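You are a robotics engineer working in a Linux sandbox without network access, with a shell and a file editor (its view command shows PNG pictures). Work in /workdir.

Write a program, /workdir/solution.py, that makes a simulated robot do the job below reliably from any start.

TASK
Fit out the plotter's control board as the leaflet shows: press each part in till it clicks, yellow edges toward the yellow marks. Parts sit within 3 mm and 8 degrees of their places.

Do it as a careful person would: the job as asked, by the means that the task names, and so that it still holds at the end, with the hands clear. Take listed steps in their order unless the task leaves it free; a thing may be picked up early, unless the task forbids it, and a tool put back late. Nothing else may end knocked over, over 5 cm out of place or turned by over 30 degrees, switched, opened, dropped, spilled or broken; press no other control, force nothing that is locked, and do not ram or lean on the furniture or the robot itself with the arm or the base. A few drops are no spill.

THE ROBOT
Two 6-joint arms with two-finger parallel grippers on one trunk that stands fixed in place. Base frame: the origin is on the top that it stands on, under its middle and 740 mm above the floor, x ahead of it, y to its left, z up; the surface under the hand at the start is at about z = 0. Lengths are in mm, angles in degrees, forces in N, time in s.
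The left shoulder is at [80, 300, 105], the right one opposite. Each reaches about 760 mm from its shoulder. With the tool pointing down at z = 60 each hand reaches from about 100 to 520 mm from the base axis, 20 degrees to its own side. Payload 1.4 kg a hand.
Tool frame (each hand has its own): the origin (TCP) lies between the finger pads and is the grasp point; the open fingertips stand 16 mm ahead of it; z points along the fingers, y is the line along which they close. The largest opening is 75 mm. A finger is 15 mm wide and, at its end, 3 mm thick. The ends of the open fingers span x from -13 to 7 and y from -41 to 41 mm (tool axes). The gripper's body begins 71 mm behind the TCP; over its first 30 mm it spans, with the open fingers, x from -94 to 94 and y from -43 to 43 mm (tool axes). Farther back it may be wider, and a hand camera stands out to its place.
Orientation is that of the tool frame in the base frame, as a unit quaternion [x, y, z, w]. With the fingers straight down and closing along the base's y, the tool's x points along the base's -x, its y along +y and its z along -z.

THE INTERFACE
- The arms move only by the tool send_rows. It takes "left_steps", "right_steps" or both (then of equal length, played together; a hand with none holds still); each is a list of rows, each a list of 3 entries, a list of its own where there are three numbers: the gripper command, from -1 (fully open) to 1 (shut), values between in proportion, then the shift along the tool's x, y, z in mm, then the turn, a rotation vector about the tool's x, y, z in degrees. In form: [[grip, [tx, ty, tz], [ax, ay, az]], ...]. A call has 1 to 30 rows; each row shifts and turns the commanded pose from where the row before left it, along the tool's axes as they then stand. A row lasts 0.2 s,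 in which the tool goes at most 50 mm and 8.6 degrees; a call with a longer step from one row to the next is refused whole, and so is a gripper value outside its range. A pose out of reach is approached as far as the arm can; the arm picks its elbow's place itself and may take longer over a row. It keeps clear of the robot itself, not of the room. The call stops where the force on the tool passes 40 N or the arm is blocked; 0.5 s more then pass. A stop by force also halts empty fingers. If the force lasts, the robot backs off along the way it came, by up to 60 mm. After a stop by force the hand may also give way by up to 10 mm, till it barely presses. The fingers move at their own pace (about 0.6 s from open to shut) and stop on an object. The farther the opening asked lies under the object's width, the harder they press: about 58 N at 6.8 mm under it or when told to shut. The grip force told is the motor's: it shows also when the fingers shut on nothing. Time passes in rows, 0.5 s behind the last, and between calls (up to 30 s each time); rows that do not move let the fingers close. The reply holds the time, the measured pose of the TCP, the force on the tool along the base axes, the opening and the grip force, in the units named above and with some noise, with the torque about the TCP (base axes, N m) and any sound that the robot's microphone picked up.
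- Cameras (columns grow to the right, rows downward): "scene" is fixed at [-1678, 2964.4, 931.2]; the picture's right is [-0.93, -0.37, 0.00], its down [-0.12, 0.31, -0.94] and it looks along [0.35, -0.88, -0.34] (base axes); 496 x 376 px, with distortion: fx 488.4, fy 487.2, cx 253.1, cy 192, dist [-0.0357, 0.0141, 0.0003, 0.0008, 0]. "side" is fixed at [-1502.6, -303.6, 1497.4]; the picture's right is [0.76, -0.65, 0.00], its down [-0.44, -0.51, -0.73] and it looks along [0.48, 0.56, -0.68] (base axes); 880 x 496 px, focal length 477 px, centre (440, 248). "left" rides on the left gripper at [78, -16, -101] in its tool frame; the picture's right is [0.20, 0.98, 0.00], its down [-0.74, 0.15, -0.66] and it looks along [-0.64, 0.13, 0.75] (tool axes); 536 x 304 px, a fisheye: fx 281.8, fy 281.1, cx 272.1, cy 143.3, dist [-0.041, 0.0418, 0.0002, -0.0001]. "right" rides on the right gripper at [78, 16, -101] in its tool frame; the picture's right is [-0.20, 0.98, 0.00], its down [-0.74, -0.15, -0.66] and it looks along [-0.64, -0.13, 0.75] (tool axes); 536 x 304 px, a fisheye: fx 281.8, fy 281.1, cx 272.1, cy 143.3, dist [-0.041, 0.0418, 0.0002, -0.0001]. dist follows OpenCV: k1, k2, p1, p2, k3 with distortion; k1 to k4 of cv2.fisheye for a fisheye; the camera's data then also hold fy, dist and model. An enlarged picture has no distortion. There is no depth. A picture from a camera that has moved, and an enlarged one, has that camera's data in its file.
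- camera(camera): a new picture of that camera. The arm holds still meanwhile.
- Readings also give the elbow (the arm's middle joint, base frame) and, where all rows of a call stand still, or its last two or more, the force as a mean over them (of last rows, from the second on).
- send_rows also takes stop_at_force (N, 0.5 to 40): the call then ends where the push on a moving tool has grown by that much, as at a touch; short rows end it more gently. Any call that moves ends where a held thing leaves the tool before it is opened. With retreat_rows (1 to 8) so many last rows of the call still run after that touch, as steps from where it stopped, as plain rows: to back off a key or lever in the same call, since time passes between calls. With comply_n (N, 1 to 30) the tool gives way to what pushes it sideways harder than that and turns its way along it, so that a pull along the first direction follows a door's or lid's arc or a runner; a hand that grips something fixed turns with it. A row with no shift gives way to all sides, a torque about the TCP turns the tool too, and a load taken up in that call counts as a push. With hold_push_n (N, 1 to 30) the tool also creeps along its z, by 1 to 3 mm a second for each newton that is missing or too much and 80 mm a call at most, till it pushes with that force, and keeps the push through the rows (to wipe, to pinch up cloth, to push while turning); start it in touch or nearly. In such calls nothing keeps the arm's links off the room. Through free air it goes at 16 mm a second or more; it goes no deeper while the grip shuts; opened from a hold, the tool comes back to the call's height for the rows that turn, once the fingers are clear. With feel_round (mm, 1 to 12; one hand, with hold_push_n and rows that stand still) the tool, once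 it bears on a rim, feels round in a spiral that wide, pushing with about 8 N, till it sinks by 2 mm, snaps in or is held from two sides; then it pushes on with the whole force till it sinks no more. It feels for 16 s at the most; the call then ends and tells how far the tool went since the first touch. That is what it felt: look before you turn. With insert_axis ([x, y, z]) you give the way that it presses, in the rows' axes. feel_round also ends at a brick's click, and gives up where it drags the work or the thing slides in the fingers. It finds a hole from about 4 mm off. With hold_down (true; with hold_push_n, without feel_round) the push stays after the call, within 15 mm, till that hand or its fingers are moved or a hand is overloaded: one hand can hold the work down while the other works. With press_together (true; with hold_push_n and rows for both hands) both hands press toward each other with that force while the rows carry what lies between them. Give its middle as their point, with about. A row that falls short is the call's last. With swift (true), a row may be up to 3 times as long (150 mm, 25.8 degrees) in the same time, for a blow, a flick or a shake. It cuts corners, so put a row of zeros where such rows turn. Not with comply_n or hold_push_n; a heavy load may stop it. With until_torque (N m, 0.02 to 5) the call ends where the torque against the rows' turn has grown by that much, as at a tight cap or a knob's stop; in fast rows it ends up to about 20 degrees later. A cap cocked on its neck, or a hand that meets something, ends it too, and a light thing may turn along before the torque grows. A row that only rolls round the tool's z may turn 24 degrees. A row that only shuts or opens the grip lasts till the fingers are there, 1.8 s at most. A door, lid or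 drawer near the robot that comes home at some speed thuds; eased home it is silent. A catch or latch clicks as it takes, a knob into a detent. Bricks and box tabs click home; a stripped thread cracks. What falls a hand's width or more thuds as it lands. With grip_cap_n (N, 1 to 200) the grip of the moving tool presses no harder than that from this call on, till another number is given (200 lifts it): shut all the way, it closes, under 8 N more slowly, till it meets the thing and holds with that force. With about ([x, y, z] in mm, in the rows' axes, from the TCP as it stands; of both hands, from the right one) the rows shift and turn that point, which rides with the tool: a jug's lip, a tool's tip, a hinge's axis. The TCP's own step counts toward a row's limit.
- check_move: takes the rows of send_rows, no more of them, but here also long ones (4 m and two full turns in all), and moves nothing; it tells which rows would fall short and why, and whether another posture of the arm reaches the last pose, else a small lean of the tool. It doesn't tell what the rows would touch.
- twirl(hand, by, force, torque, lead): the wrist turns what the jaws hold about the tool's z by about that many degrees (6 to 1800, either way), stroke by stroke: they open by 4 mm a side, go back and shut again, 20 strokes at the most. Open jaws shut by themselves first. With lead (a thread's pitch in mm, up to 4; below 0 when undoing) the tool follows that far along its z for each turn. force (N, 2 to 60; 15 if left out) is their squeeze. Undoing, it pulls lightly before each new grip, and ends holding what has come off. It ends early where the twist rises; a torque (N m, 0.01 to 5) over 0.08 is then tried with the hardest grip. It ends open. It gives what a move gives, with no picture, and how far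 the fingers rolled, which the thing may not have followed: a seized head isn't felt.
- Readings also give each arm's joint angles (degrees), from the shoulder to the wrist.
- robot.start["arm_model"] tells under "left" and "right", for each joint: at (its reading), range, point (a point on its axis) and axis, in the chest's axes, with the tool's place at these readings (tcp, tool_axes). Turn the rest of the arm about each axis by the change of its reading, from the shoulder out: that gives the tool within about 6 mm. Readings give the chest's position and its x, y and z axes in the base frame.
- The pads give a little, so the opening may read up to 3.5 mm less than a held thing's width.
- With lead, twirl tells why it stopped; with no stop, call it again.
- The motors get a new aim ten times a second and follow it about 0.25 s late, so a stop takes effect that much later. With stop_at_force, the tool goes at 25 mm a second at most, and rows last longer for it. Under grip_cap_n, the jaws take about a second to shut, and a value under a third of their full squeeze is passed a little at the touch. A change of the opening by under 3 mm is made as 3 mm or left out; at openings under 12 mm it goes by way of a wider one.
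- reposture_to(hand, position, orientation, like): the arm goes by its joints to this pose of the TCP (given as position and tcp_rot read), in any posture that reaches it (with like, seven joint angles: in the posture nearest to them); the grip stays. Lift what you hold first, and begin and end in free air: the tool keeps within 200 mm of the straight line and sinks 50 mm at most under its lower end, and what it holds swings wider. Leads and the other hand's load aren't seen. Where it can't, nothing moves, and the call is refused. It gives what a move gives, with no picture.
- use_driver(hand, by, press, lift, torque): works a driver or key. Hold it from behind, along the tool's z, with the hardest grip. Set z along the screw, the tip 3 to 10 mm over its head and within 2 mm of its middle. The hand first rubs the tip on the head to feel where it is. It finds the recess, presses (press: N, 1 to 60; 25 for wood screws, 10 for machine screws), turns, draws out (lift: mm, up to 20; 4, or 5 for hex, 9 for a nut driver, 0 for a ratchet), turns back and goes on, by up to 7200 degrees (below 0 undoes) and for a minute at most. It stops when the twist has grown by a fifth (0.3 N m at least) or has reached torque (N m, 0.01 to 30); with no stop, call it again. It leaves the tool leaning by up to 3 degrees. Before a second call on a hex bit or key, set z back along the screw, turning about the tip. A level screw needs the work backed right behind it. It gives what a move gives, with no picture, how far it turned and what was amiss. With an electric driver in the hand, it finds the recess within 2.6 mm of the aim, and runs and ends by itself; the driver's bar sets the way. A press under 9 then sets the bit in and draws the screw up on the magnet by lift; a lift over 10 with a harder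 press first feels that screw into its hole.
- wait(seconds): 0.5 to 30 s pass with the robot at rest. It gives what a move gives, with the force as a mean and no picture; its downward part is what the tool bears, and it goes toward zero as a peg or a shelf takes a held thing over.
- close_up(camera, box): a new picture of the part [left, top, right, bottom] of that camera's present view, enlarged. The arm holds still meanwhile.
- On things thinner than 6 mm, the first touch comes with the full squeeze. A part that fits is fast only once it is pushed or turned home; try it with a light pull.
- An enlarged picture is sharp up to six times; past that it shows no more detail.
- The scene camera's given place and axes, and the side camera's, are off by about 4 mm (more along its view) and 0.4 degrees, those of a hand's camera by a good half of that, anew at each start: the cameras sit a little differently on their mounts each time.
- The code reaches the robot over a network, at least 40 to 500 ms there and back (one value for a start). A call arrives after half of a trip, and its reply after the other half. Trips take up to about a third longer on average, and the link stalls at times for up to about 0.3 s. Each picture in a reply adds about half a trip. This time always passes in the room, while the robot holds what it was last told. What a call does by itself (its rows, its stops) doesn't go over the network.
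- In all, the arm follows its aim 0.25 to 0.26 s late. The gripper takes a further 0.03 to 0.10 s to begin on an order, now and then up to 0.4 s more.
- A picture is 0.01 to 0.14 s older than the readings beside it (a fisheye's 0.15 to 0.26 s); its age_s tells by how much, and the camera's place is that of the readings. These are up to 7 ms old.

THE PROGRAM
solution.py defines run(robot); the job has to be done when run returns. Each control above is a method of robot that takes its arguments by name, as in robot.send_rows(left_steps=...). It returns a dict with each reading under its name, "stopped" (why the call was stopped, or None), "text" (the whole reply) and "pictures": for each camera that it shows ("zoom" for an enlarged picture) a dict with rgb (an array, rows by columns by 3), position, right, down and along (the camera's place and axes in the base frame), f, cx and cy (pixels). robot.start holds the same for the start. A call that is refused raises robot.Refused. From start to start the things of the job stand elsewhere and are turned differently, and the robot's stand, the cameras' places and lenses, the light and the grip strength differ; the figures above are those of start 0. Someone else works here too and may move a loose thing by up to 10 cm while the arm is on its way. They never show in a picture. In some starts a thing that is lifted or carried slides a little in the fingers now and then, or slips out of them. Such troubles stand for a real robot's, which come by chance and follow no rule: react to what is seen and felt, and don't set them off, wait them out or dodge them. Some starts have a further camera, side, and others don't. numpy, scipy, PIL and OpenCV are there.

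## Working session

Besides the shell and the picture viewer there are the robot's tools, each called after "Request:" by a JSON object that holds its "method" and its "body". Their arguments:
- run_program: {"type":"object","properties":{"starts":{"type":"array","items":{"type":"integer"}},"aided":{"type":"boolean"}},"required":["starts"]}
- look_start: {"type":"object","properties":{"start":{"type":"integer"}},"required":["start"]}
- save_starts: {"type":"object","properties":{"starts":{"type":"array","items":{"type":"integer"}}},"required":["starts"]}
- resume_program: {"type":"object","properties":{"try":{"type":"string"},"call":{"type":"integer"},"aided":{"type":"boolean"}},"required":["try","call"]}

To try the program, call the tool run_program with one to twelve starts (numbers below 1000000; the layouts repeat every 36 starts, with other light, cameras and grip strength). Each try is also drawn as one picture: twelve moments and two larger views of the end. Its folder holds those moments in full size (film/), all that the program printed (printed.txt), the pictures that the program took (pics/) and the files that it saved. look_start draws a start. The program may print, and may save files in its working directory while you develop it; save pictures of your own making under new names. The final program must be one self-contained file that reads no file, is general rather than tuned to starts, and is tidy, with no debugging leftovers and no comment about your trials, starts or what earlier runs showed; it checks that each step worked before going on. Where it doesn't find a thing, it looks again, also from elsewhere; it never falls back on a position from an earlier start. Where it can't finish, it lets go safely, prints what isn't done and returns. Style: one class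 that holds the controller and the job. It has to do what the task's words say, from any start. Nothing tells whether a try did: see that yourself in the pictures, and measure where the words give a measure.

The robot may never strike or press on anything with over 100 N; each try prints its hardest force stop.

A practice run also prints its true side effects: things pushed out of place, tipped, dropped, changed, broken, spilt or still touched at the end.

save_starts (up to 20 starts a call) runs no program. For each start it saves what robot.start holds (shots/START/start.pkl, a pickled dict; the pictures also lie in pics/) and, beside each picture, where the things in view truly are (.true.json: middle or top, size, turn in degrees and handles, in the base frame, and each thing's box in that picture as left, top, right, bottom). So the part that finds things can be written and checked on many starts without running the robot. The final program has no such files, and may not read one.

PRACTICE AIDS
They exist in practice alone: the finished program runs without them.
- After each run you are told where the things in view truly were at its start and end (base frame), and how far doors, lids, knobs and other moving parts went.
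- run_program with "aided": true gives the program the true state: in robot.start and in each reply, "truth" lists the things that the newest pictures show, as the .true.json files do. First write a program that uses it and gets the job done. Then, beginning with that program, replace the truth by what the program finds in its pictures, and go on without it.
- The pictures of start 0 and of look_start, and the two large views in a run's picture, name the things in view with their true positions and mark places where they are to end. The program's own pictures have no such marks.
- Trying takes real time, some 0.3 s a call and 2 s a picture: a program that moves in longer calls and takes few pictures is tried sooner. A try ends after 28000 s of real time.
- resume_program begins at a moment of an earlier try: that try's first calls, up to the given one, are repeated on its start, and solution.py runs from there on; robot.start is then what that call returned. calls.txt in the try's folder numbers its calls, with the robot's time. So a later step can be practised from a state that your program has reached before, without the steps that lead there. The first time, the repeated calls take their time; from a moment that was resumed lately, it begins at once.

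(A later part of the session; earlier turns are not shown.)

```bash
cd /workdir/runs; sed -n '/STEP 0/,/SETBACK/p' 038_start6/log.txt | head -70 | cut -c1-190
```

```text
[197 c103 v46] STEP 0 controller cpu 51 real 238
[197 c103 v46]   take left controller [433 290  10] up[-0.  0.  1.] low 0.9 y2.5 | d[-12   1   1] tilt 0 yaw -9.0 w 18.8 cost 17 down -0.97
[207 c107 v47]     track fit 0.79 col 0.84 yel 82 sh 1.00 n439 [ 0.3  0.8 -1.2 -0.2 -0.5  0.1]
[209 c109 v48]     track fit 0.72 col 0.64 yel 66 sh 1.00 n396 [-0.1  1.  -0.2 -0.1 -0.1  0.1]
[217 c117 v48]     clasp w 17.4/18.8 now 17.4 ov 7.7 err [ 1.5 -0.   1.1] sag [ 0.  -0.2  0.   0.5  0.  -0.3]
[219 c119 v49]     inspect fit 0.77 col 0.50 yel 16 sh 0.73 n257 [-0.2 -0.2  0.2 -0.6 -0.   0.4] y2.5
[219 c119 v49] STEP 0 controller cpu 53 real 270
[219 c119 v49]   insert left controller down -0.97 str 35
[223 c121 v50]     inspect fit 0.80 col 0.71 yel 17 sh 0.73 n260 [ 0.   0.  -0.  -0.  -0.   0.1] y2.5
[227 c123 v50]     watch 2 d 420 el 0.71 own el 0.63 cos -0.10
[228 c126 v52]     fit b 0.87 0.90 p 0.80 rel [-0.3 -0.5 21.8] [-0.  -0.1  0.3] held [ 0.2  0.  -0.3] F [0.1, -0.6, 1.6]
[236 c134 v54]     fit b 0.88 0.91 p 0.80 rel [-0.4  0.1  7.8] [ 0.7 -0.3 -0.1] held [-0.  0.  0.] F [-1.9, 1.1, -0.1]
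[239 c138 v56]     fit b 0.88 0.90 p 0.80 rel [-0.2  0.1  6.2] [ 0.5 -0.1  0.1] held [ 0. -0. -0.] F [0.0, -1.6, 5.8]
[241 c139 v56]     bear [ -0.  -0. -14.] [-1.1  0.1 -1. ] [-0.1, -0.8, 10.9]
[242 c140 v56]     bear [ -0.  -0. -22.] [-1.4  0.6 -1.2] [-0.9, 0.3, 20.1]
[244 c141 v56]     bear [ -0.  -0. -28.] [-3.8  2.  -3.9] [-2.0, -1.4, 23.1]
[245 c142 v56]     bear [ -0.  -0. -34.] [-4.7  1.6 -1.1] [-1.4, 0.6, 32.3]
[246 c145 v58]     fit b 0.89 0.90 p 0.80 rel [-0.2  0.1  6.2] [ 1.  -0.3 -0.1] held [-0. -0. -0.] F [-1.7, 0.4, 4.9]
[255 c155 v60]     fit b 0.87 0.91 p 0.79 rel [0.9 0.1 7.5] [ 0.2 -0.   0. ] held [-0.  0.  0.] F [-0.3, -0.4, -0.2]
[262 c163 v62]     fit b 0.87 0.90 p 0.80 rel [ 0.6 -0.1  8.7] [ 0.1 -0.2 -0.1] held [ 0. -0. -0.] F [1.5, -1.2, 0.8]
[265 c167 v64]     fit b 0.88 0.91 p 0.80 rel [0.6 0.1 6.3] [ 0.2 -0.2  0.1] held [0. 0. 0.] F [1.1, -0.8, 5.8]
[267 c168 v64]     bear [ -0.  -0. -14.] [-1.1 -0.1 -0.7] [0.6, 0.0, 12.3]
[268 c169 v64]     bear [ -0.  -0. -22.] [-1.7  0.  -1. ] [0.1, -1.4, 19.3]
[270 c170 v64]     bear [ -0.  -0. -28.] [-3.9  2.  -4.2] [-0.7, 0.7, 22.8]
[271 c171 v64]     bear [ -0.  -0. -34.] [-4.1  2.  -0.9] [-1.3, -0.4, 32.1]
[272 c174 v66]     fit b 0.88 0.91 p 0.79 rel [0.5 0.2 6.2] [ 0.7 -0.3  0.1] held [ 0. -0. -0.] F [-1.2, 0.7, 4.2]
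[281 c184 v68]     fit b 0.87 0.90 p 0.79 rel [-0.3 -0.6  8.6] [-0.1  0.  -0.2] held [-0.  0. -0.] F [1.0, -0.3, 0.7]
[284 c188 v70]     fit b 0.88 0.91 p 0.80 rel [0.1 0.1 6.3] [-0.2  0.1  0.1] held [-0. -0.  0.] F [-1.6, 1.1, 5.3]
[286 c189 v70]     bear [ -0.  -0. -14.] [-1.  -0.2 -0.8] [0.7, -0.3, 11.6]
[287 c190 v70]     bear [ -0.  -0. -22.] [-1.2  0.4 -1. ] [0.3, -0.4, 20.7]
[289 c191 v70]     bear [ -0.  -0. -28.] [-3.5  2.  -4.1] [-0.9, -0.8, 24.5]
[290 c192 v70]     bear [ -0.  -0. -34.] [-4.4  2.  -1. ] [-1.8, 0.9, 31.2]
[291 c195 v72]     fit b 0.88 0.90 p 0.80 rel [0.1 0.1 6.2] [ 0.7 -0.2  0. ] held [ 0. -0. -0.] F [-1.2, 0.6, 5.0]
[300 c205 v74]     fit b 0.88 0.90 p 0.80 rel [1.1 0.1 7.4] [0.  0.  0.2] held [-0.  0.  0.] F [0.4, 0.1, 0.1]
[303 c209 v76]     fit b 0.87 0.92 p 0.81 rel [1.2 0.2 6.3] [ 0.1 -0.  -0.1] held [ 0. -0. -0.] F [0.7, 0.4, 6.0]
[305 c210 v76]     bear [ -0.  -0. -14.] [-0.4  0.1 -0.6] [-0.1, 1.4, 13.0]
[306 c211 v76]     bear [ -0.  -0. -22.] [-1.4  0.1 -1.1] [0.1, -0.4, 20.6]
[308 c212 v76]     bear [ -0.  -0. -28.] [-3.6  1.6 -4.3] [-0.6, 1.8, 24.0]
[309 c213 v76]     bear [ -0.  -0. -34.] [-4.   1.7 -0.9] [-1.0, -0.1, 33.0]
[310 c216 v78]     fit b 0.88 0.92 p 0.80 rel [1.1 0.2 6.2] [ 0.9 -0.2 -0.1] held [ 0.  0. -0.] F [1.9, 0.7, 5.8]
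[319 c226 v80]     fit b 0.88 0.90 p 0.80 rel [0.7 0.2 7.9] [-0.2 -0.1 -0.1] held [ 0.  0. -0.] F [2.7, -1.5, 0.5]
[326 c234 v82]     fit b 0.88 0.91 p 0.80 rel [0.1 0.2 8.3] [-0.1 -0.  -0.5] held [-0. -0.  0.] F [0.9, -0.5, 0.4]
[333 c242 v84]     fit b 0.88 0.91 p 0.80 rel [-0.2  1.   9.4] [-0.1 -0.2  0.2] held [-0. -0.  0.] F [-0.9, 1.0, -0.1]
[336 c246 v86]     fit b 0.86 0.91 p 0.80 rel [0.7 3.  6.5] [ 0.2 -0.1  0.1] held [ 0. -0. -0.] F [-1.2, 0.8, 5.6]
[344 c256 v88]     fit b 0.88 0.91 p 0.79 rel [0.5 2.  8.7] [-0.2 -0.2  0. ] held [ 0. -0. -0.] F [2.6, -1.5, -0.4]
[351 c264 v90]     fit b 0.88 0.90 p 0.80 rel [0.4 0.7 8.1] [-0.   0.1  0.2] held [-0.  0.  0.] F [-0.9, 0.7, -0.6]
[358 c272 v92]     fit b 0.88 0.91 p 0.80 rel [0.2 0.7 8.2] [ 0.2  0.1 -0.3] held [ 0.  0. -0.] F [0.5, -0.7, -0.4]
[365 c280 v94]     fit b 0.87 0.91 p 0.79 rel [-0.4  1.8  8.6] [-0.7 -0.4 -0.4] held [-0. -0.  0.] F [0.9, -0.3, -1.2]
[367 c284 v96]     fit b 0.88 0.90 p 0.80 rel [-1.   3.2  6.3] [ 0.6 -0.3  0.4] held [ 0. -0. -0.] F [-1.1, 0.2, 2.7]
[370 c286 v96]   SETBACK Setback('the controller does not go in') ['deliver', 'insert']
[371 c287 v96] STEP 0 controller cpu 68 real 533
[371 c287 v96]   insert left controller down -0.97 str 35
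[376 c291 v97]     inspect fit 0.80 col 0.70 yel 16 sh 0.73 n259 [-0.1 -0.   0.1  0.3  0.1  0. ] y2.5
[382 c293 v97]     watch 2 d 419 el 0.69 own el 0.63 cos -0.13
[384 c296 v99]     fit b 0.87 0.87 p 0.81 rel [-0.7  0.9 20.6] [-0.1  0.   0.3] held [ 0.1  0.  -0.1] F [0.9, 1.0, 0.5]
[391 c304 v101]     fit b 0.88 0.88 p 0.81 rel [-0.4 -0.5  8. ] [0.4 0.  0.3] held [ 0.   0.1 -0. ] F [0.5, 0.1, -1.1]
[398 c312 v103]     fit b 0.87 0.88 p 0.80 rel [-0.5 -0.9  9.3] [-0.2  0.1  0. ] held [-0.  0.  0.] F [-2.0, 0.9, -0.9]
[405 c320 v105]     fit b 0.87 0.89 p 0.81 rel [ 1.3 -0.8  8.2] [ 0.1 -0.2 -0.2] held [-0. -0.  0.] F [1.2, -1.3, 1.2]
[411 c327 v107]     fit b 0.89 0.88 p 0.79 rel [-0.   0.1  7.8] [-0.1 -0.2 -0.2] held [-0.2 -0.1  0.2] F [-0.6, -0.3, -0.7]
[413 c331 v109]     fit b 0.89 0.88 p 0.80 rel [0.2 0.2 6.3] [ 0.1 -0.2  0.4] held [ 0.2  0.  -0.2] F [0.5, -1.2, 7.4]
[416 c332 v109]     bear [ -0.  -0. -14.] [-0.6 -0.  -1.3] [-2.3, -0.2, 14.2]
[417 c333 v109]     bear [ -0.  -0. -22.] [-1.3  0.4 -0.9] [-2.2, -0.1, 23.1]
[418 c334 v109]     bear [ -0.  -0. -28.] [-4.   1.4 -4.2] [-1.1, -0.6, 27.1]
[420 c335 v109]     bear [ -0.  -0. -34.] [-4.3  1.7 -0.6] [-2.0, -0.3, 32.1]
[421 c338 v111]     fit b 0.89 0.88 p 0.79 rel [0.2 0.2 6.2] [ 0.5 -0.4  0.3] held [ 0.  0. -0.] F [-1.4, 1.6, 3.8]
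[430 c348 v113]     fit b 0.88 0.87 p 0.81 rel [-1.1 -1.5  7.8] [-0.4  0.1  0. ] held [-0.  0.  0.] F [-1.9, 1.7, -2.0]
[434 c353 v115]     fit b 0.88 0.88 p 0.78 rel [0.2 0.1 8.6] [ 0.1 -0.  -0.1] held [ 0.1 -0.  -0.1] F [-1.0, 0.2, -1.6]
[436 c357 v117]     fit b 0.88 0.88 p 0.78 rel [0.7 0.2 6.3] [ 0.  -0.3 -0.2] held [-0.  0.  0.] F [-0.3, -1.3, 6.2]
[438 c358 v117]     bear [ -0.  -0. -14.] [-0.6  0.  -0.9] [-0.7, -0.6, 12.1]
[440 c359 v117]     bear [ -0.  -0. -22.] [-1.5 -0.4 -0.9] [0.2, 0.3, 20.8]
```

```bash
cd /workdir/runs; sed -n '/STEP 1 /,/SETBACK/p' 038_start16/log.txt | head -50 | cut -c1-190; cat ../dev/full.py
```

```text
[371 c202 v73] STEP 1 display cpu 63 real 421
[371 c202 v73]   take right display [ 467 -147    8] up[-0. -0.  1.] low -0.3 y2.5 | d[4 0 0] tilt 0 yaw 114.0 w 29.4 cost 35 down -0.96
[383 c207 v74]     track fit 0.82 col 0.92 yel 99 sh 1.00 n433 [ 0.5 -0.7  0.1 -0.4  0.  -0.1]
[386 c209 v75]     track fit 0.84 col 0.86 yel 89 sh 1.00 n487 [-0.6  0.5 -0.5  0.1  0.   0.1]
[397 c217 v75]     clasp w 28.1/29.4 now 28.1 ov 9.6 err [ 0.1  0.7 -0.5] sag [0.  0.1 0.  0.  0.  0. ]
[399 c219 v76]     inspect fit 0.78 col 0.87 yel 52 sh 0.93 n377 [ 0.9 -0.  -0.4 -0.1 -0.1 -0.2] y2.5
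[399 c219 v76] STEP 1 display cpu 65 real 452
[399 c219 v76]   insert right display down -0.97 str 35
[406 c221 v77]     inspect fit 0.75 col 0.76 yel 28 sh 0.93 n378 [ 0.2  0.  -0.2 -0.1  0.  -0. ] y2.5
[411 c223 v77]     watch 2 d 340 el 0.66 own el 0.61 cos -0.19
[413 c226 v79]     fit b 0.85 0.83 p 0.82 rel [ 0.8 -0.6 22. ] [-0.  -0.5  0.1] held [ 0.1  0.1 -0. ] F [-0.5, 0.0, 0.4]
[422 c234 v81]     fit b 0.84 0.84 p 0.82 rel [-0.6 -0.8  8.5] [0.1 0.  0.1] held [-0.  -0.   0.1] F [1.0, 1.5, 0.8]
[426 c238 v83]     fit b 0.84 0.83 p 0.82 rel [-0.3  0.   8.6] [ 0.   0.1 -0. ] held [ 0. -0. -0.] F [0.1, -0.9, -0.2]
[430 c242 v85]     fit b 0.85 0.83 p 0.81 rel [-0.5 -0.   6.5] [0.1 0.2 0. ] held [-0.  0. -0.] F [-1.4, -0.6, 4.6]
[434 c244 v85]     bear [ -0.  -0. -14.] [ 0.1 -0.5 -0.5] [1.1, 1.5, 13.7]
[435 c245 v85]     bear [ -0.  -0. -22.] [-0.  -1.7 -1.1] [1.0, 0.8, 21.6]
[437 c246 v85]     bear [ -0.  -0. -28.] [-1.8 -3.4 -4.1] [0.1, 2.1, 25.8]
[438 c247 v85]     bear [ -0.  -0. -34.] [-1.3 -3.9 -0.8] [0.6, 1.1, 33.6]
[440 c250 v87]     fit b 0.85 0.82 p 0.81 rel [-0.5 -0.   6.6] [0.2 0.5 0. ] held [-0.  0.  0.] F [-1.4, -1.8, 4.3]
[445 c255 v89]     fit b 0.84 0.82 p 0.82 rel [0.1 0.4 8.3] [0. 0. 0.] held [ 0. -0. -0.] F [-2.7, -1.4, 0.3]
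[449 c259 v91]     fit b 0.84 0.83 p 0.82 rel [-0.8 -0.   6.5] [-0.1  0.3  0.1] held [-0.  0.  0.] F [-0.4, 0.1, 4.9]
[452 c261 v91]     bear [ -0.  -0. -14.] [-0.5 -0.8 -0.7] [-0.9, -1.5, 12.0]
[455 c263 v91]     bear [ -0.  -0. -22.] [-0.6 -1.3 -0.7] [-0.8, -0.6, 20.5]
[456 c264 v91]     bear [ -0.  -0. -28.] [-2.2 -3.6 -4.6] [0.1, 0.5, 24.4]
[458 c265 v91]     bear [ -0.  -0. -34.] [-2.3 -4.2 -1.1] [0.5, 0.0, 32.6]
[459 c268 v93]     fit b 0.85 0.82 p 0.81 rel [-0.8 -0.   6.6] [0.1 0.5 0.1] held [-0. -0. -0.] F [-1.6, -0.5, 3.9]
[471 c278 v95]     fit b 0.85 0.82 p 0.82 rel [0.4 0.1 8.2] [ 0.1 -0.2  0.3] held [ 0. -0. -0.] F [-1.7, -1.4, -0.5]
[479 c286 v97]     fit b 0.85 0.82 p 0.82 rel [0.1 0.9 8.6] [-0.1  0.   0. ] held [ 0.  0. -0.] F [-0.4, 0.6, -1.1]
[483 c290 v99]     fit b 0.85 0.83 p 0.82 rel [-0.6  0.   6.6] [-0.2  0.3  0. ] held [-0. -0.  0.] F [0.5, 1.6, 5.4]
[487 c292 v99]     bear [ -0.  -0. -14.] [ 0.6 -1.  -0.7] [0.0, 1.9, 14.7]
[489 c294 v99]     bear [ -0.  -0. -22.] [ 0.  -1.5 -0.6] [-0.7, 0.1, 20.9]
[491 c295 v99]     bear [ -0.  -0. -28.] [-1.  -3.9 -4.8] [0.3, 0.6, 25.8]
[492 c296 v99]     bear [ -0.  -0. -34.] [-1.3 -4.1 -0.7] [0.4, 0.5, 34.3]
[494 c299 v101]     fit b 0.85 0.83 p 0.81 rel [-0.6 -0.   6.5] [-0.   0.5  0. ] held [ 0.  0. -0.] F [-1.8, -2.3, 2.6]
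[505 c309 v103]     fit b 0.84 0.80 p 0.81 rel [-0.2 -0.3  8.4] [ 0.  -0.3  0. ] held [-0.  0. -0.] F [0.3, 0.5, -0.9]
[509 c313 v105]     fit b 0.84 0.81 p 0.81 rel [-1.3 -0.   6.5] [0.  0.1 0.1] held [-0.  -0.   0.1] F [-0.9, -0.9, 4.5]
[512 c315 v105]     bear [ -0.  -0. -14.] [-0.2 -0.3 -0.6] [0.7, 1.4, 13.7]
[514 c317 v105]     bear [ -0.  -0. -22.] [-0.4 -1.1 -0.9] [1.1, 0.7, 20.5]
[516 c318 v105]     bear [ -0.  -0. -28.] [-1.9 -3.2 -4.5] [1.9, 0.5, 26.7]
[518 c319 v105]     bear [ -0.  -0. -34.] [-2.2 -3.4 -0.6] [1.9, 0.6, 35.2]
[519 c322 v107]     fit b 0.84 0.78 p 0.81 rel [-1.3 -0.   6.6] [0.3 0.6 0. ] held [ 0. -0. -0.] F [-1.0, -2.3, 2.6]
[524 c327 v109]     fit b 0.84 0.82 p 0.82 rel [-0.5 -0.   8.6] [-0.  -0.1  0.1] held [ 0. -0.  0.] F [-2.3, -2.9, -0.6]
[530 c332 v111]     fit b 0.84 0.83 p 0.81 rel [-0.2  1.6  8.7] [ 0. -0. -0.] held [-0.  0. -0.] F [0.4, -0.8, -0.2]
[532 c335 v113]     fit b 0.85 0.82 p 0.81 rel [-0.6  0.9  8.6] [ 0.  -0.   0.1] held [-0.   0.1  0. ] F [0.5, -0.4, 1.2]
[536 c339 v115]     fit b 0.85 0.82 p 0.83 rel [-0.8 -0.   6.5] [-0.2  0.1  0.1] held [ 0. -0. -0.] F [-0.6, -1.0, 4.9]
[540 c341 v115]     bear [ -0.  -0. -14.] [ 0.1 -0.6 -0.9] [1.3, -0.2, 13.3]
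[542 c343 v115]     bear [ -0.  -0. -22.] [ 0.  -1.3 -0.6] [0.7, 0.7, 22.0]
[544 c344 v115]     bear [ -0.  -0. -28.] [-1.2 -3.6 -3.9] [2.2, 0.8, 26.8]
[546 c345 v115]     bear [ -0.  -0. -34.] [-1.8 -3.8 -1.3] [0.4, -1.1, 32.7]
[547 c348 v117]     fit b 0.85 0.81 p 0.82 rel [-0.8 -0.   6.5] [0.  0.3 0.1] held [-0. -0. -0.] F [0.3, -0.5, 4.1]
import sys; sys.path.insert(0,'/workdir/dev')
from dv import *
ims=[]; d=None
for i in sys.argv[3:]:
    if ':' in i: d,i=i.split(':'); fits=stream(f'/workdir/runs/{d}/fits.pkl')
    i=int(i); v=load(f'/workdir/runs/{d}/view{i:03d}.pkl'); it=[(SH(k),T) for n,k,T,_ in fits if n==i and np.isfinite(T).all()]
    v.rgb=(255*(v.rgb/255)**float(os.environ.get('G',.7))).astype('u1')
    ims.append(draw(v,[] if os.environ.get('RAW') else it[-1:],float(sys.argv[2]),f'{d[-2:]}:{i}',.7))
    if it and os.environ.get('REL'): print(i,(inv(it[-1][1])@v.tool)[:3].T.ravel())
tile(ims,int(sys.argv[1]))
```

```bash
cd /workdir; REL=1 python3 dev/full.py 4 .9 038_start6:55 56 57 58 038_start16:84 85 86 87; for s in 4 9 13 12 6 16; do echo == $s; grep -E -B5 -A1 "snap" runs/038_start$s/log.txt | grep -E "fit b|bear|snap" | cut -c1-130 | head -9; done; sed -n 1,75p src/e_things.py
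```

```text
55 [-0.97 -0.   -0.25  0.    1.   -0.02  0.25 -0.02 -0.97 -3.91  0.23 17.44]
56 [ -0.2   -0.56   0.8   -0.34   0.81   0.48  -0.92  -0.17  -0.35 227.29  -0.53 200.88]
57 [-0.97 -0.   -0.25  0.    1.   -0.02  0.25 -0.02 -0.97 -3.91  0.23 17.43]
58 [ -0.2   -0.56   0.81  -0.34   0.81   0.48  -0.92  -0.18  -0.35 227.41   1.82 200.11]
84 [ 0.97 -0.   -0.26 -0.   -1.    0.   -0.26 -0.   -0.97  7.91 -0.01 17.1 ]
85 [   0.25   -0.07    0.97   -0.07   -1.     -0.05    0.97   -0.05   -0.25 -176.72   13.9   126.18]
86 [ 0.97 -0.01 -0.26 -0.   -1.    0.   -0.26 -0.   -0.97  7.93 -0.02 17.13]
87 [   0.24   -0.06    0.97   -0.07   -1.     -0.05    0.97   -0.05   -0.25 -177.58   14.02  125.21]
== 4
[239 c129 v54]     fit b 0.87 0.82 p 0.78 rel [-0.3  0.9 20.9] [-0.4  0.2  0.2] held [-0.1  0.1 -0. ] F [0.7, -0.5, 1.6]
[247 c137 v56]     fit b 0.87 0.82 p 0.81 rel [-2.2  0.7  8.9] [0.3 0.4 0.3] held [0. 0. 0.] F [0.5, 0.8, 0.7]
[253 c144 v58]     fit b 0.87 0.81 p 0.79 rel [-0.1  0.1  8.6] [ 0.5 -0.  -0.1] held [ 0.  -0.1 -0.1] F [-2.1, 0.1, -0.7]
[255 c148 v60]     fit b 0.86 0.82 p 0.81 rel [-0.2  0.1  5.8] [ 0.1  0.  -0.1] held [ 0. -0. -0.] F [2.3, 0.1, 4.2]
[258 c149 v60]     bear [ -0.  -0. -14.] [ 0.2  0.3 -1.9] [0.0, -0.3, 11.2]
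[258 c150 v60]   >> heard: snap
[259 c150 v60]     bear [ -0.  -0. -22.] [-0.4  0.9 -4.4] [1.5, -0.1, 17.1]
[313 c196 v71]     fit b 0.79 0.79 p 0.86 rel [ 0.7 -0.1  7.9] [-0.  -0.1 -0.2] held [-0.  0. -0.] F [2.2, -0.4, 0.2]
[320 c204 v73]     fit b 0.79 0.79 p 0.84 rel [-0.6 -0.6  8. ] [ 0.  -0.1 -0.2] held [-0.1 -0.   0. ] F [-1.1, -0.1, 0.3]
== 9
[335 c215 v80]     fit b 0.84 0.80 p 0.79 rel [ 0.7 -0.2  7.9] [-0. -0. -0.] held [-0. -0. -0.] F [0.1, 0.5, -0.3]
[338 c219 v82]     fit b 0.84 0.79 p 0.80 rel [0.9 0.3 6.7] [ 0.5 -0.1  0.2] held [-0.  0.  0.] F [-3.1, 4.7, 3.0]
[341 c221 v82]     bear [ -0.  -0. -14.] [-0.4  0.  -1.2] [0.8, -2.6, 14.4]
[342 c223 v82]     bear [ -0.  -0. -22.] [-1.2  0.2 -2. ] [0.6, -1.7, 21.2]
[344 c225 v82]     bear [ -0.  -0. -28.] [-2.   1.5 -2.8] [1.5, -2.4, 26.9]
[344 c227 v82]   >> heard: snap
[346 c227 v82]     bear [ -0.   -0.  -33.4] [ -3.1   3.8 -13.5] [0.3, 0.6, 27.6]
[383 c256 v89]     fit b 0.79 0.84 p 0.82 rel [ 0.  -0.7 19.3] [-0.   0.6  0.4] held [ 0.   0.1 -0.1] F [-0.2, -1.0, -0.3]
[391 c264 v91]     fit b 0.78 0.84 p 0.81 rel [ 1.3 -0.3  7.6] [-0.1 -0.5 -0.2] held [ 0. -0. -0.] F [0.6, -0.1, 0.3]
== 13
[414 c171 v61]     fit b 0.86 0.76 p 0.76 rel [1.9 1.6 6.5] [ 0.1 -0.3  0. ] held [-0.  -0.   0.1] F [-1.3, -1.6, 6.0]
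[422 c179 v63]     fit b 0.86 0.76 p 0.77 rel [ 0.2 -0.5  7.9] [-0.3  0.1  0.1] held [ 0.   0.1 -0. ] F [-0.3, 1.0, -0.9]
[425 c183 v65]     fit b 0.86 0.76 p 0.77 rel [ 0.8 -0.1  5.7] [-0.3 -0.1  0. ] held [ 0.  -0.1 -0. ] F [-1.0, 0.2, 4.5]
[428 c184 v65]     bear [ -0.  -0. -14.] [-0.3 -0.5 -0.6] [-0.1, -0.1, 12.6]
[429 c185 v65]     bear [ -0.  -0. -22.] [-0.9 -1.  -0.5] [0.9, 0.2, 20.4]
[429 c186 v65]   >> heard: snap
[431 c186 v65]     bear [ -0.  -0. -28.] [-0.4 -0.4 -6.2] [1.2, -0.6, 21.8]
[482 c224 v74]     fit b 0.86 0.79 p 0.79 rel [ 0.2 -0.6  8.8] [0.4 0.2 0. ] held [ 0.1  0.  -0.1] F [0.7, -1.7, -0.1]
[485 c228 v76]     fit b 0.86 0.79 p 0.79 rel [ 1.6 -0.6  6.4] [ 0.3 -0.3 -0.1] held [0. 0. 0.] F [0.7, 0.1, 6.0]
== 12
[1241 c946 v257]     fit b 0.81 0.60 p 0.78 rel [ 0.2  0.9 19.1] [ 0.9  0.1 -0. ] held [-0.3  0.1  0.3] F [-1.0, -0.3, 0.7]
[1250 c954 v259]     fit b 0.81 0.60 p 0.77 rel [0.3 0.2 8.3] [ 0.  -0.4 -0.1] held [ 0.  -0.  -0.1] F [1.8, -1.1, 0.6]
[1253 c958 v261]     fit b 0.81 0.59 p 0.76 rel [0.3 0.6 5.2] [ 0.3 -0.2  0.5] held [-0.1  0.   0.1] F [1.5, 0.3, 3.6]
[1256 c959 v261]     bear [ -0.  -0. -14.] [ 0.1  0.2 -2.4] [1.6, 0.6, 12.1]
[1256 c960 v261]   >> heard: snap
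[1257 c960 v261]     bear [ -0.  -0. -22.] [ 0.1  0.8 -4.3] [1.1, 0.6, 18.5]
== 6
[754 c673 v203]     fit b 0.87 0.89 p 0.82 rel [ 0.1 -0.3  8.5] [0.2 0.1 0.1] held [-0.1  0.1  0.1] F [-0.4, 0.6, 0.0]
[757 c677 v205]     fit b 0.87 0.90 p 0.82 rel [1.6 2.5 6.6] [ 1.  -0.4 -0.3] held [ 0. -0. -0.] F [-1.1, -0.9, 6.1]
[766 c687 v207]     fit b 0.87 0.90 p 0.82 rel [-0.4  0.   7.4] [ 0.2 -0.   0. ] held [ 0.  0. -0.] F [-0.2, -1.0, -0.4]
[768 c691 v209]     fit b 0.87 0.90 p 0.81 rel [-0.4  0.   5.8] [0.3 0.  0. ] held [-0.  0.  0.] F [1.4, 0.1, 4.4]
[770 c692 v209]     bear [ -0.  -0. -14.] [-1.  -0.2 -2.7] [1.0, 0.0, 11.1]
[770 c693 v209]   >> heard: snap
[772 c693 v209]     bear [ -0.  -0. -22.] [-2.2 -0.1 -4.5] [0.8, -0.7, 17.1]
[824 c738 v220]     fit b 0.82 0.84 p 0.85 rel [0.7 1.  9.7] [ 0.1 -0.1 -0.2] held [-0.   0.   0.1] F [-2.1, 2.9, -0.9]
[831 c746 v222]     fit b 0.81 0.84 p 0.85 rel [-0.9 -0.8  8.3] [-0.2  0.1 -0.2] held [ 0.1 -0.  -0.1] F [-1.5, 1.0, -0.5]
== 16
[336 c171 v66]     fit b 0.71 0.82 p 0.74 rel [-0.9 -1.3  6.1] [ 0.4 -0.  -0.1] held [-0.2  0.   0.2] F [1.1, -1.2, 5.6]
[348 c181 v68]     fit b 0.83 0.82 p 0.81 rel [1.2 0.2 8.4] [-0.5 -0.2 -0.2] held [ 0.2  0.  -0.2] F [-0.1, -0.7, 0.5]
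[355 c188 v70]     fit b 0.83 0.82 p 0.81 rel [-0.6  0.4  8.6] [-0.1  0.   0.1] held [-0. -0.  0.] F [-0.5, -0.4, -0.9]
[359 c192 v72]     fit b 0.83 0.82 p 0.82 rel [0.8 0.1 6. ] [ 0.1 -0.1 -0.1] held [ 0.1  0.  -0.1] F [0.4, -0.9, 4.5]
[363 c194 v72]     bear [ -0.  -0. -14.] [-1.1  0.2 -1.4] [0.7, -0.4, 12.5]
[363 c196 v72]   >> heard: snap
[365 c196 v72]     bear [ -0.  -0. -22.] [-3.1  1.6 -6.4] [1.1, 0.3, 16.0]
# ---------------------------------------------------------------- the things of the job

BOARD_TOP = 18.
SOCKET_TOP = 9.3
SHAFT_TOP = 18.9
KINDS = {  # main colour and its patch's radius, height of the shoulder on the socket, the socket's colour, size and slots
    'controller': ('blue', 8, 6.2, 'black', (41, 20.6), [(0, s * 7.62, 37, 1.45) for s in (1, -1)]),
    'display': ('grey', 9, 6.2, 'black', (23.2, 29.8), [(0, s * 12.2, 19.2, 1.45) for s in (1, -1)]),
    'stepper': ('red', 5, 6.2, 'black', (18, 23.15), [(s * 6.35, 0, 1.45, 19.2) for s in (1, -1)]),
    'fuse': ('purple', 5, 6.4, 'black', (18.6, 5.1), [(s * 4.6, 0, 5.7, 1.3) for s in (1, -1)]),
    'relay': ('grey', 7, 7, 'black', (10.4, 18.1), [(0, s * 6.5, 6.5, 1.3) for s in (1, -1)]),
    'motor plug': ('green', 6, 8, 'green', (24.3, 11.2), [(0, 0, 20.4, 7.2)]),
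    'power plug': ('orange', 5, 8, 'orange', (14.9, 11.2), [(0, 0, 10.8, 7.2)]),
    'knob': ('black', 6, 9.6, 'metal', (14, 14), [])}
KINDS = {kind: Record(**dict(zip(('colour', 'blob', 'shoulder', 'socket', 'size', 'slots'), row))) for kind, row in KINDS.items()}
UNMARKED = ('fuse', 'knob')

# The leaflet's steps: which part goes where on the board.
STEPS = [('controller', -66, -42), ('display', 12, -40), ('stepper', -80, 6), ('stepper', -35, 6), ('stepper', 10, 6),
         ('fuse', 50, 6), ('relay', 90, 6), ('motor plug', -80, 52), ('motor plug', -35, 52), ('motor plug', 10, 52),
         ('power plug', 66, 52), ('knob', 80, -42)]
NESTS = [[('stepper', -60, 30), ('controller', 35, 30), ('fuse', -60, -30), ('stepper', -10, -30), ('stepper', 40, -30)],
         [('display', -52, 30), ('relay', 10, 30), ('motor plug', 60, 30), ('motor plug', -60, -30),
          ('power plug', -5, -30), ('motor plug', 50, -30)]]


def pin_rows(kind):
    """A module's two headers and their pins."""
    blocks = []
    for x, y, width, depth in KINDS[kind].slots:
        blocks += [block('black', span(x, width + 1), span(y, depth + 1), (6.2, 8.5), .2),
                   block('pins', span(x, width - .85), span(y, depth - .85), (0, 6.2))]
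    return blocks


def plug(colour, width, ways):
    blocks = [block(colour, width, 13, (8, 23.95), .6), block(colour, width - 2.35, 6.7, (0, 8.6), .3),
              block('yellow', width - 1.5, (-6.85, -2.65), (19.7, 24.05), .2)]
    for x in (np.arange(ways) - (ways - 1) / 2) * 5:
        blocks += [block('black', span(x, 3.3), span(2, 4.05), (23.95, 23.97)),
                   block('metal', span(x, 3.4), (-6.8, -6.5), span(14.65, 3.4), 0, 1)]
    return blocks


@lru_cache(None)
def part_shape(kind):
    """A part's frame has its origin under its middle, z up and the yellow edge toward -y."""
    return make_shape({
        'controller': [block('blue', 44, 18.4, (8.5, 10.1), .15), block('metal', (-6, 13.9), 11.9, (10.1, 18), .4),
                       block('metal', (-22.45, -14.4), 7.6, (10.1, 13.55), .7),
                       block('yellow', 26.15, (-9.6, -6.1), (8.8, 12.15), .3), *pin_rows('controller')],
        'display': [block('white', 38.2, 29.2, (8.5, 9.8), .15), block('white', 36, 20.05, (9.8, 16.7), .4),
                    block('black', 31.05, 15.05, (16.7, 16.72)), block('yellow', 24.05, (-14.8, -10), (8.7, 12.1), .3),
                    *pin_rows('display')],
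        'stepper': [block('red', 15.25, 20.5, (8.5, 10.25), .15), block('yellow', 9, (-10.2, -5.65), (10.1, 15.05), .3),
                    *(block('metal', span(2.5 * k, 1.2), (-4.55, 7.85), (13.9, 25.5)) for k in range(-2, 3)), *pin_rows('stepper')],
        'fuse': [block('purple', 18.4, 3.9, (6.4, 17.5), .3), block('purple', 18.7, 5.3, (17.5, 19.2), .3),
                 *(block('metal', span(x, 5.4), .7, (0, 6.4)) for x in (4.6, -4.6))],
        'relay': [block('grey', 15.55, 22.2, (7, 31.95), .7), block('yellow', 14.8, (-11.35, -6.2), (25.9, 32.2), .2),
                  *(block('metal', 6.2, span(y, .8), (0, 7)) for y in (6.5, -6.5))],
        'motor plug': plug('green', 22.2, 4),
        'power plug': plug('orange', 12.65, 2),
        'knob': [block('black', 19, 19, (0, 17.5), .4, 2)]}[kind], .8)


def socket(kind, x, y, material, wall, top):
    (width, depth), slots = KINDS[kind].size, KINDS[kind].slots
    return [block(material, span(x, width + 2 * wall), span(y, depth + 2 * wall), (0, top)),
            *(block('metal', span(x + a, w), span(y + b, d), span(top, .02)) for a, b, w, d in slots)]


@lru_cache(None)
def board_shape():
    """The board's frame has y away from the yellow marks and z = 0 on its top."""
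    blocks = [block('pcb', 225, 150, (-1.6, 0)), block('metal', 250, 170, (-16.6, -13.4), .8),
```

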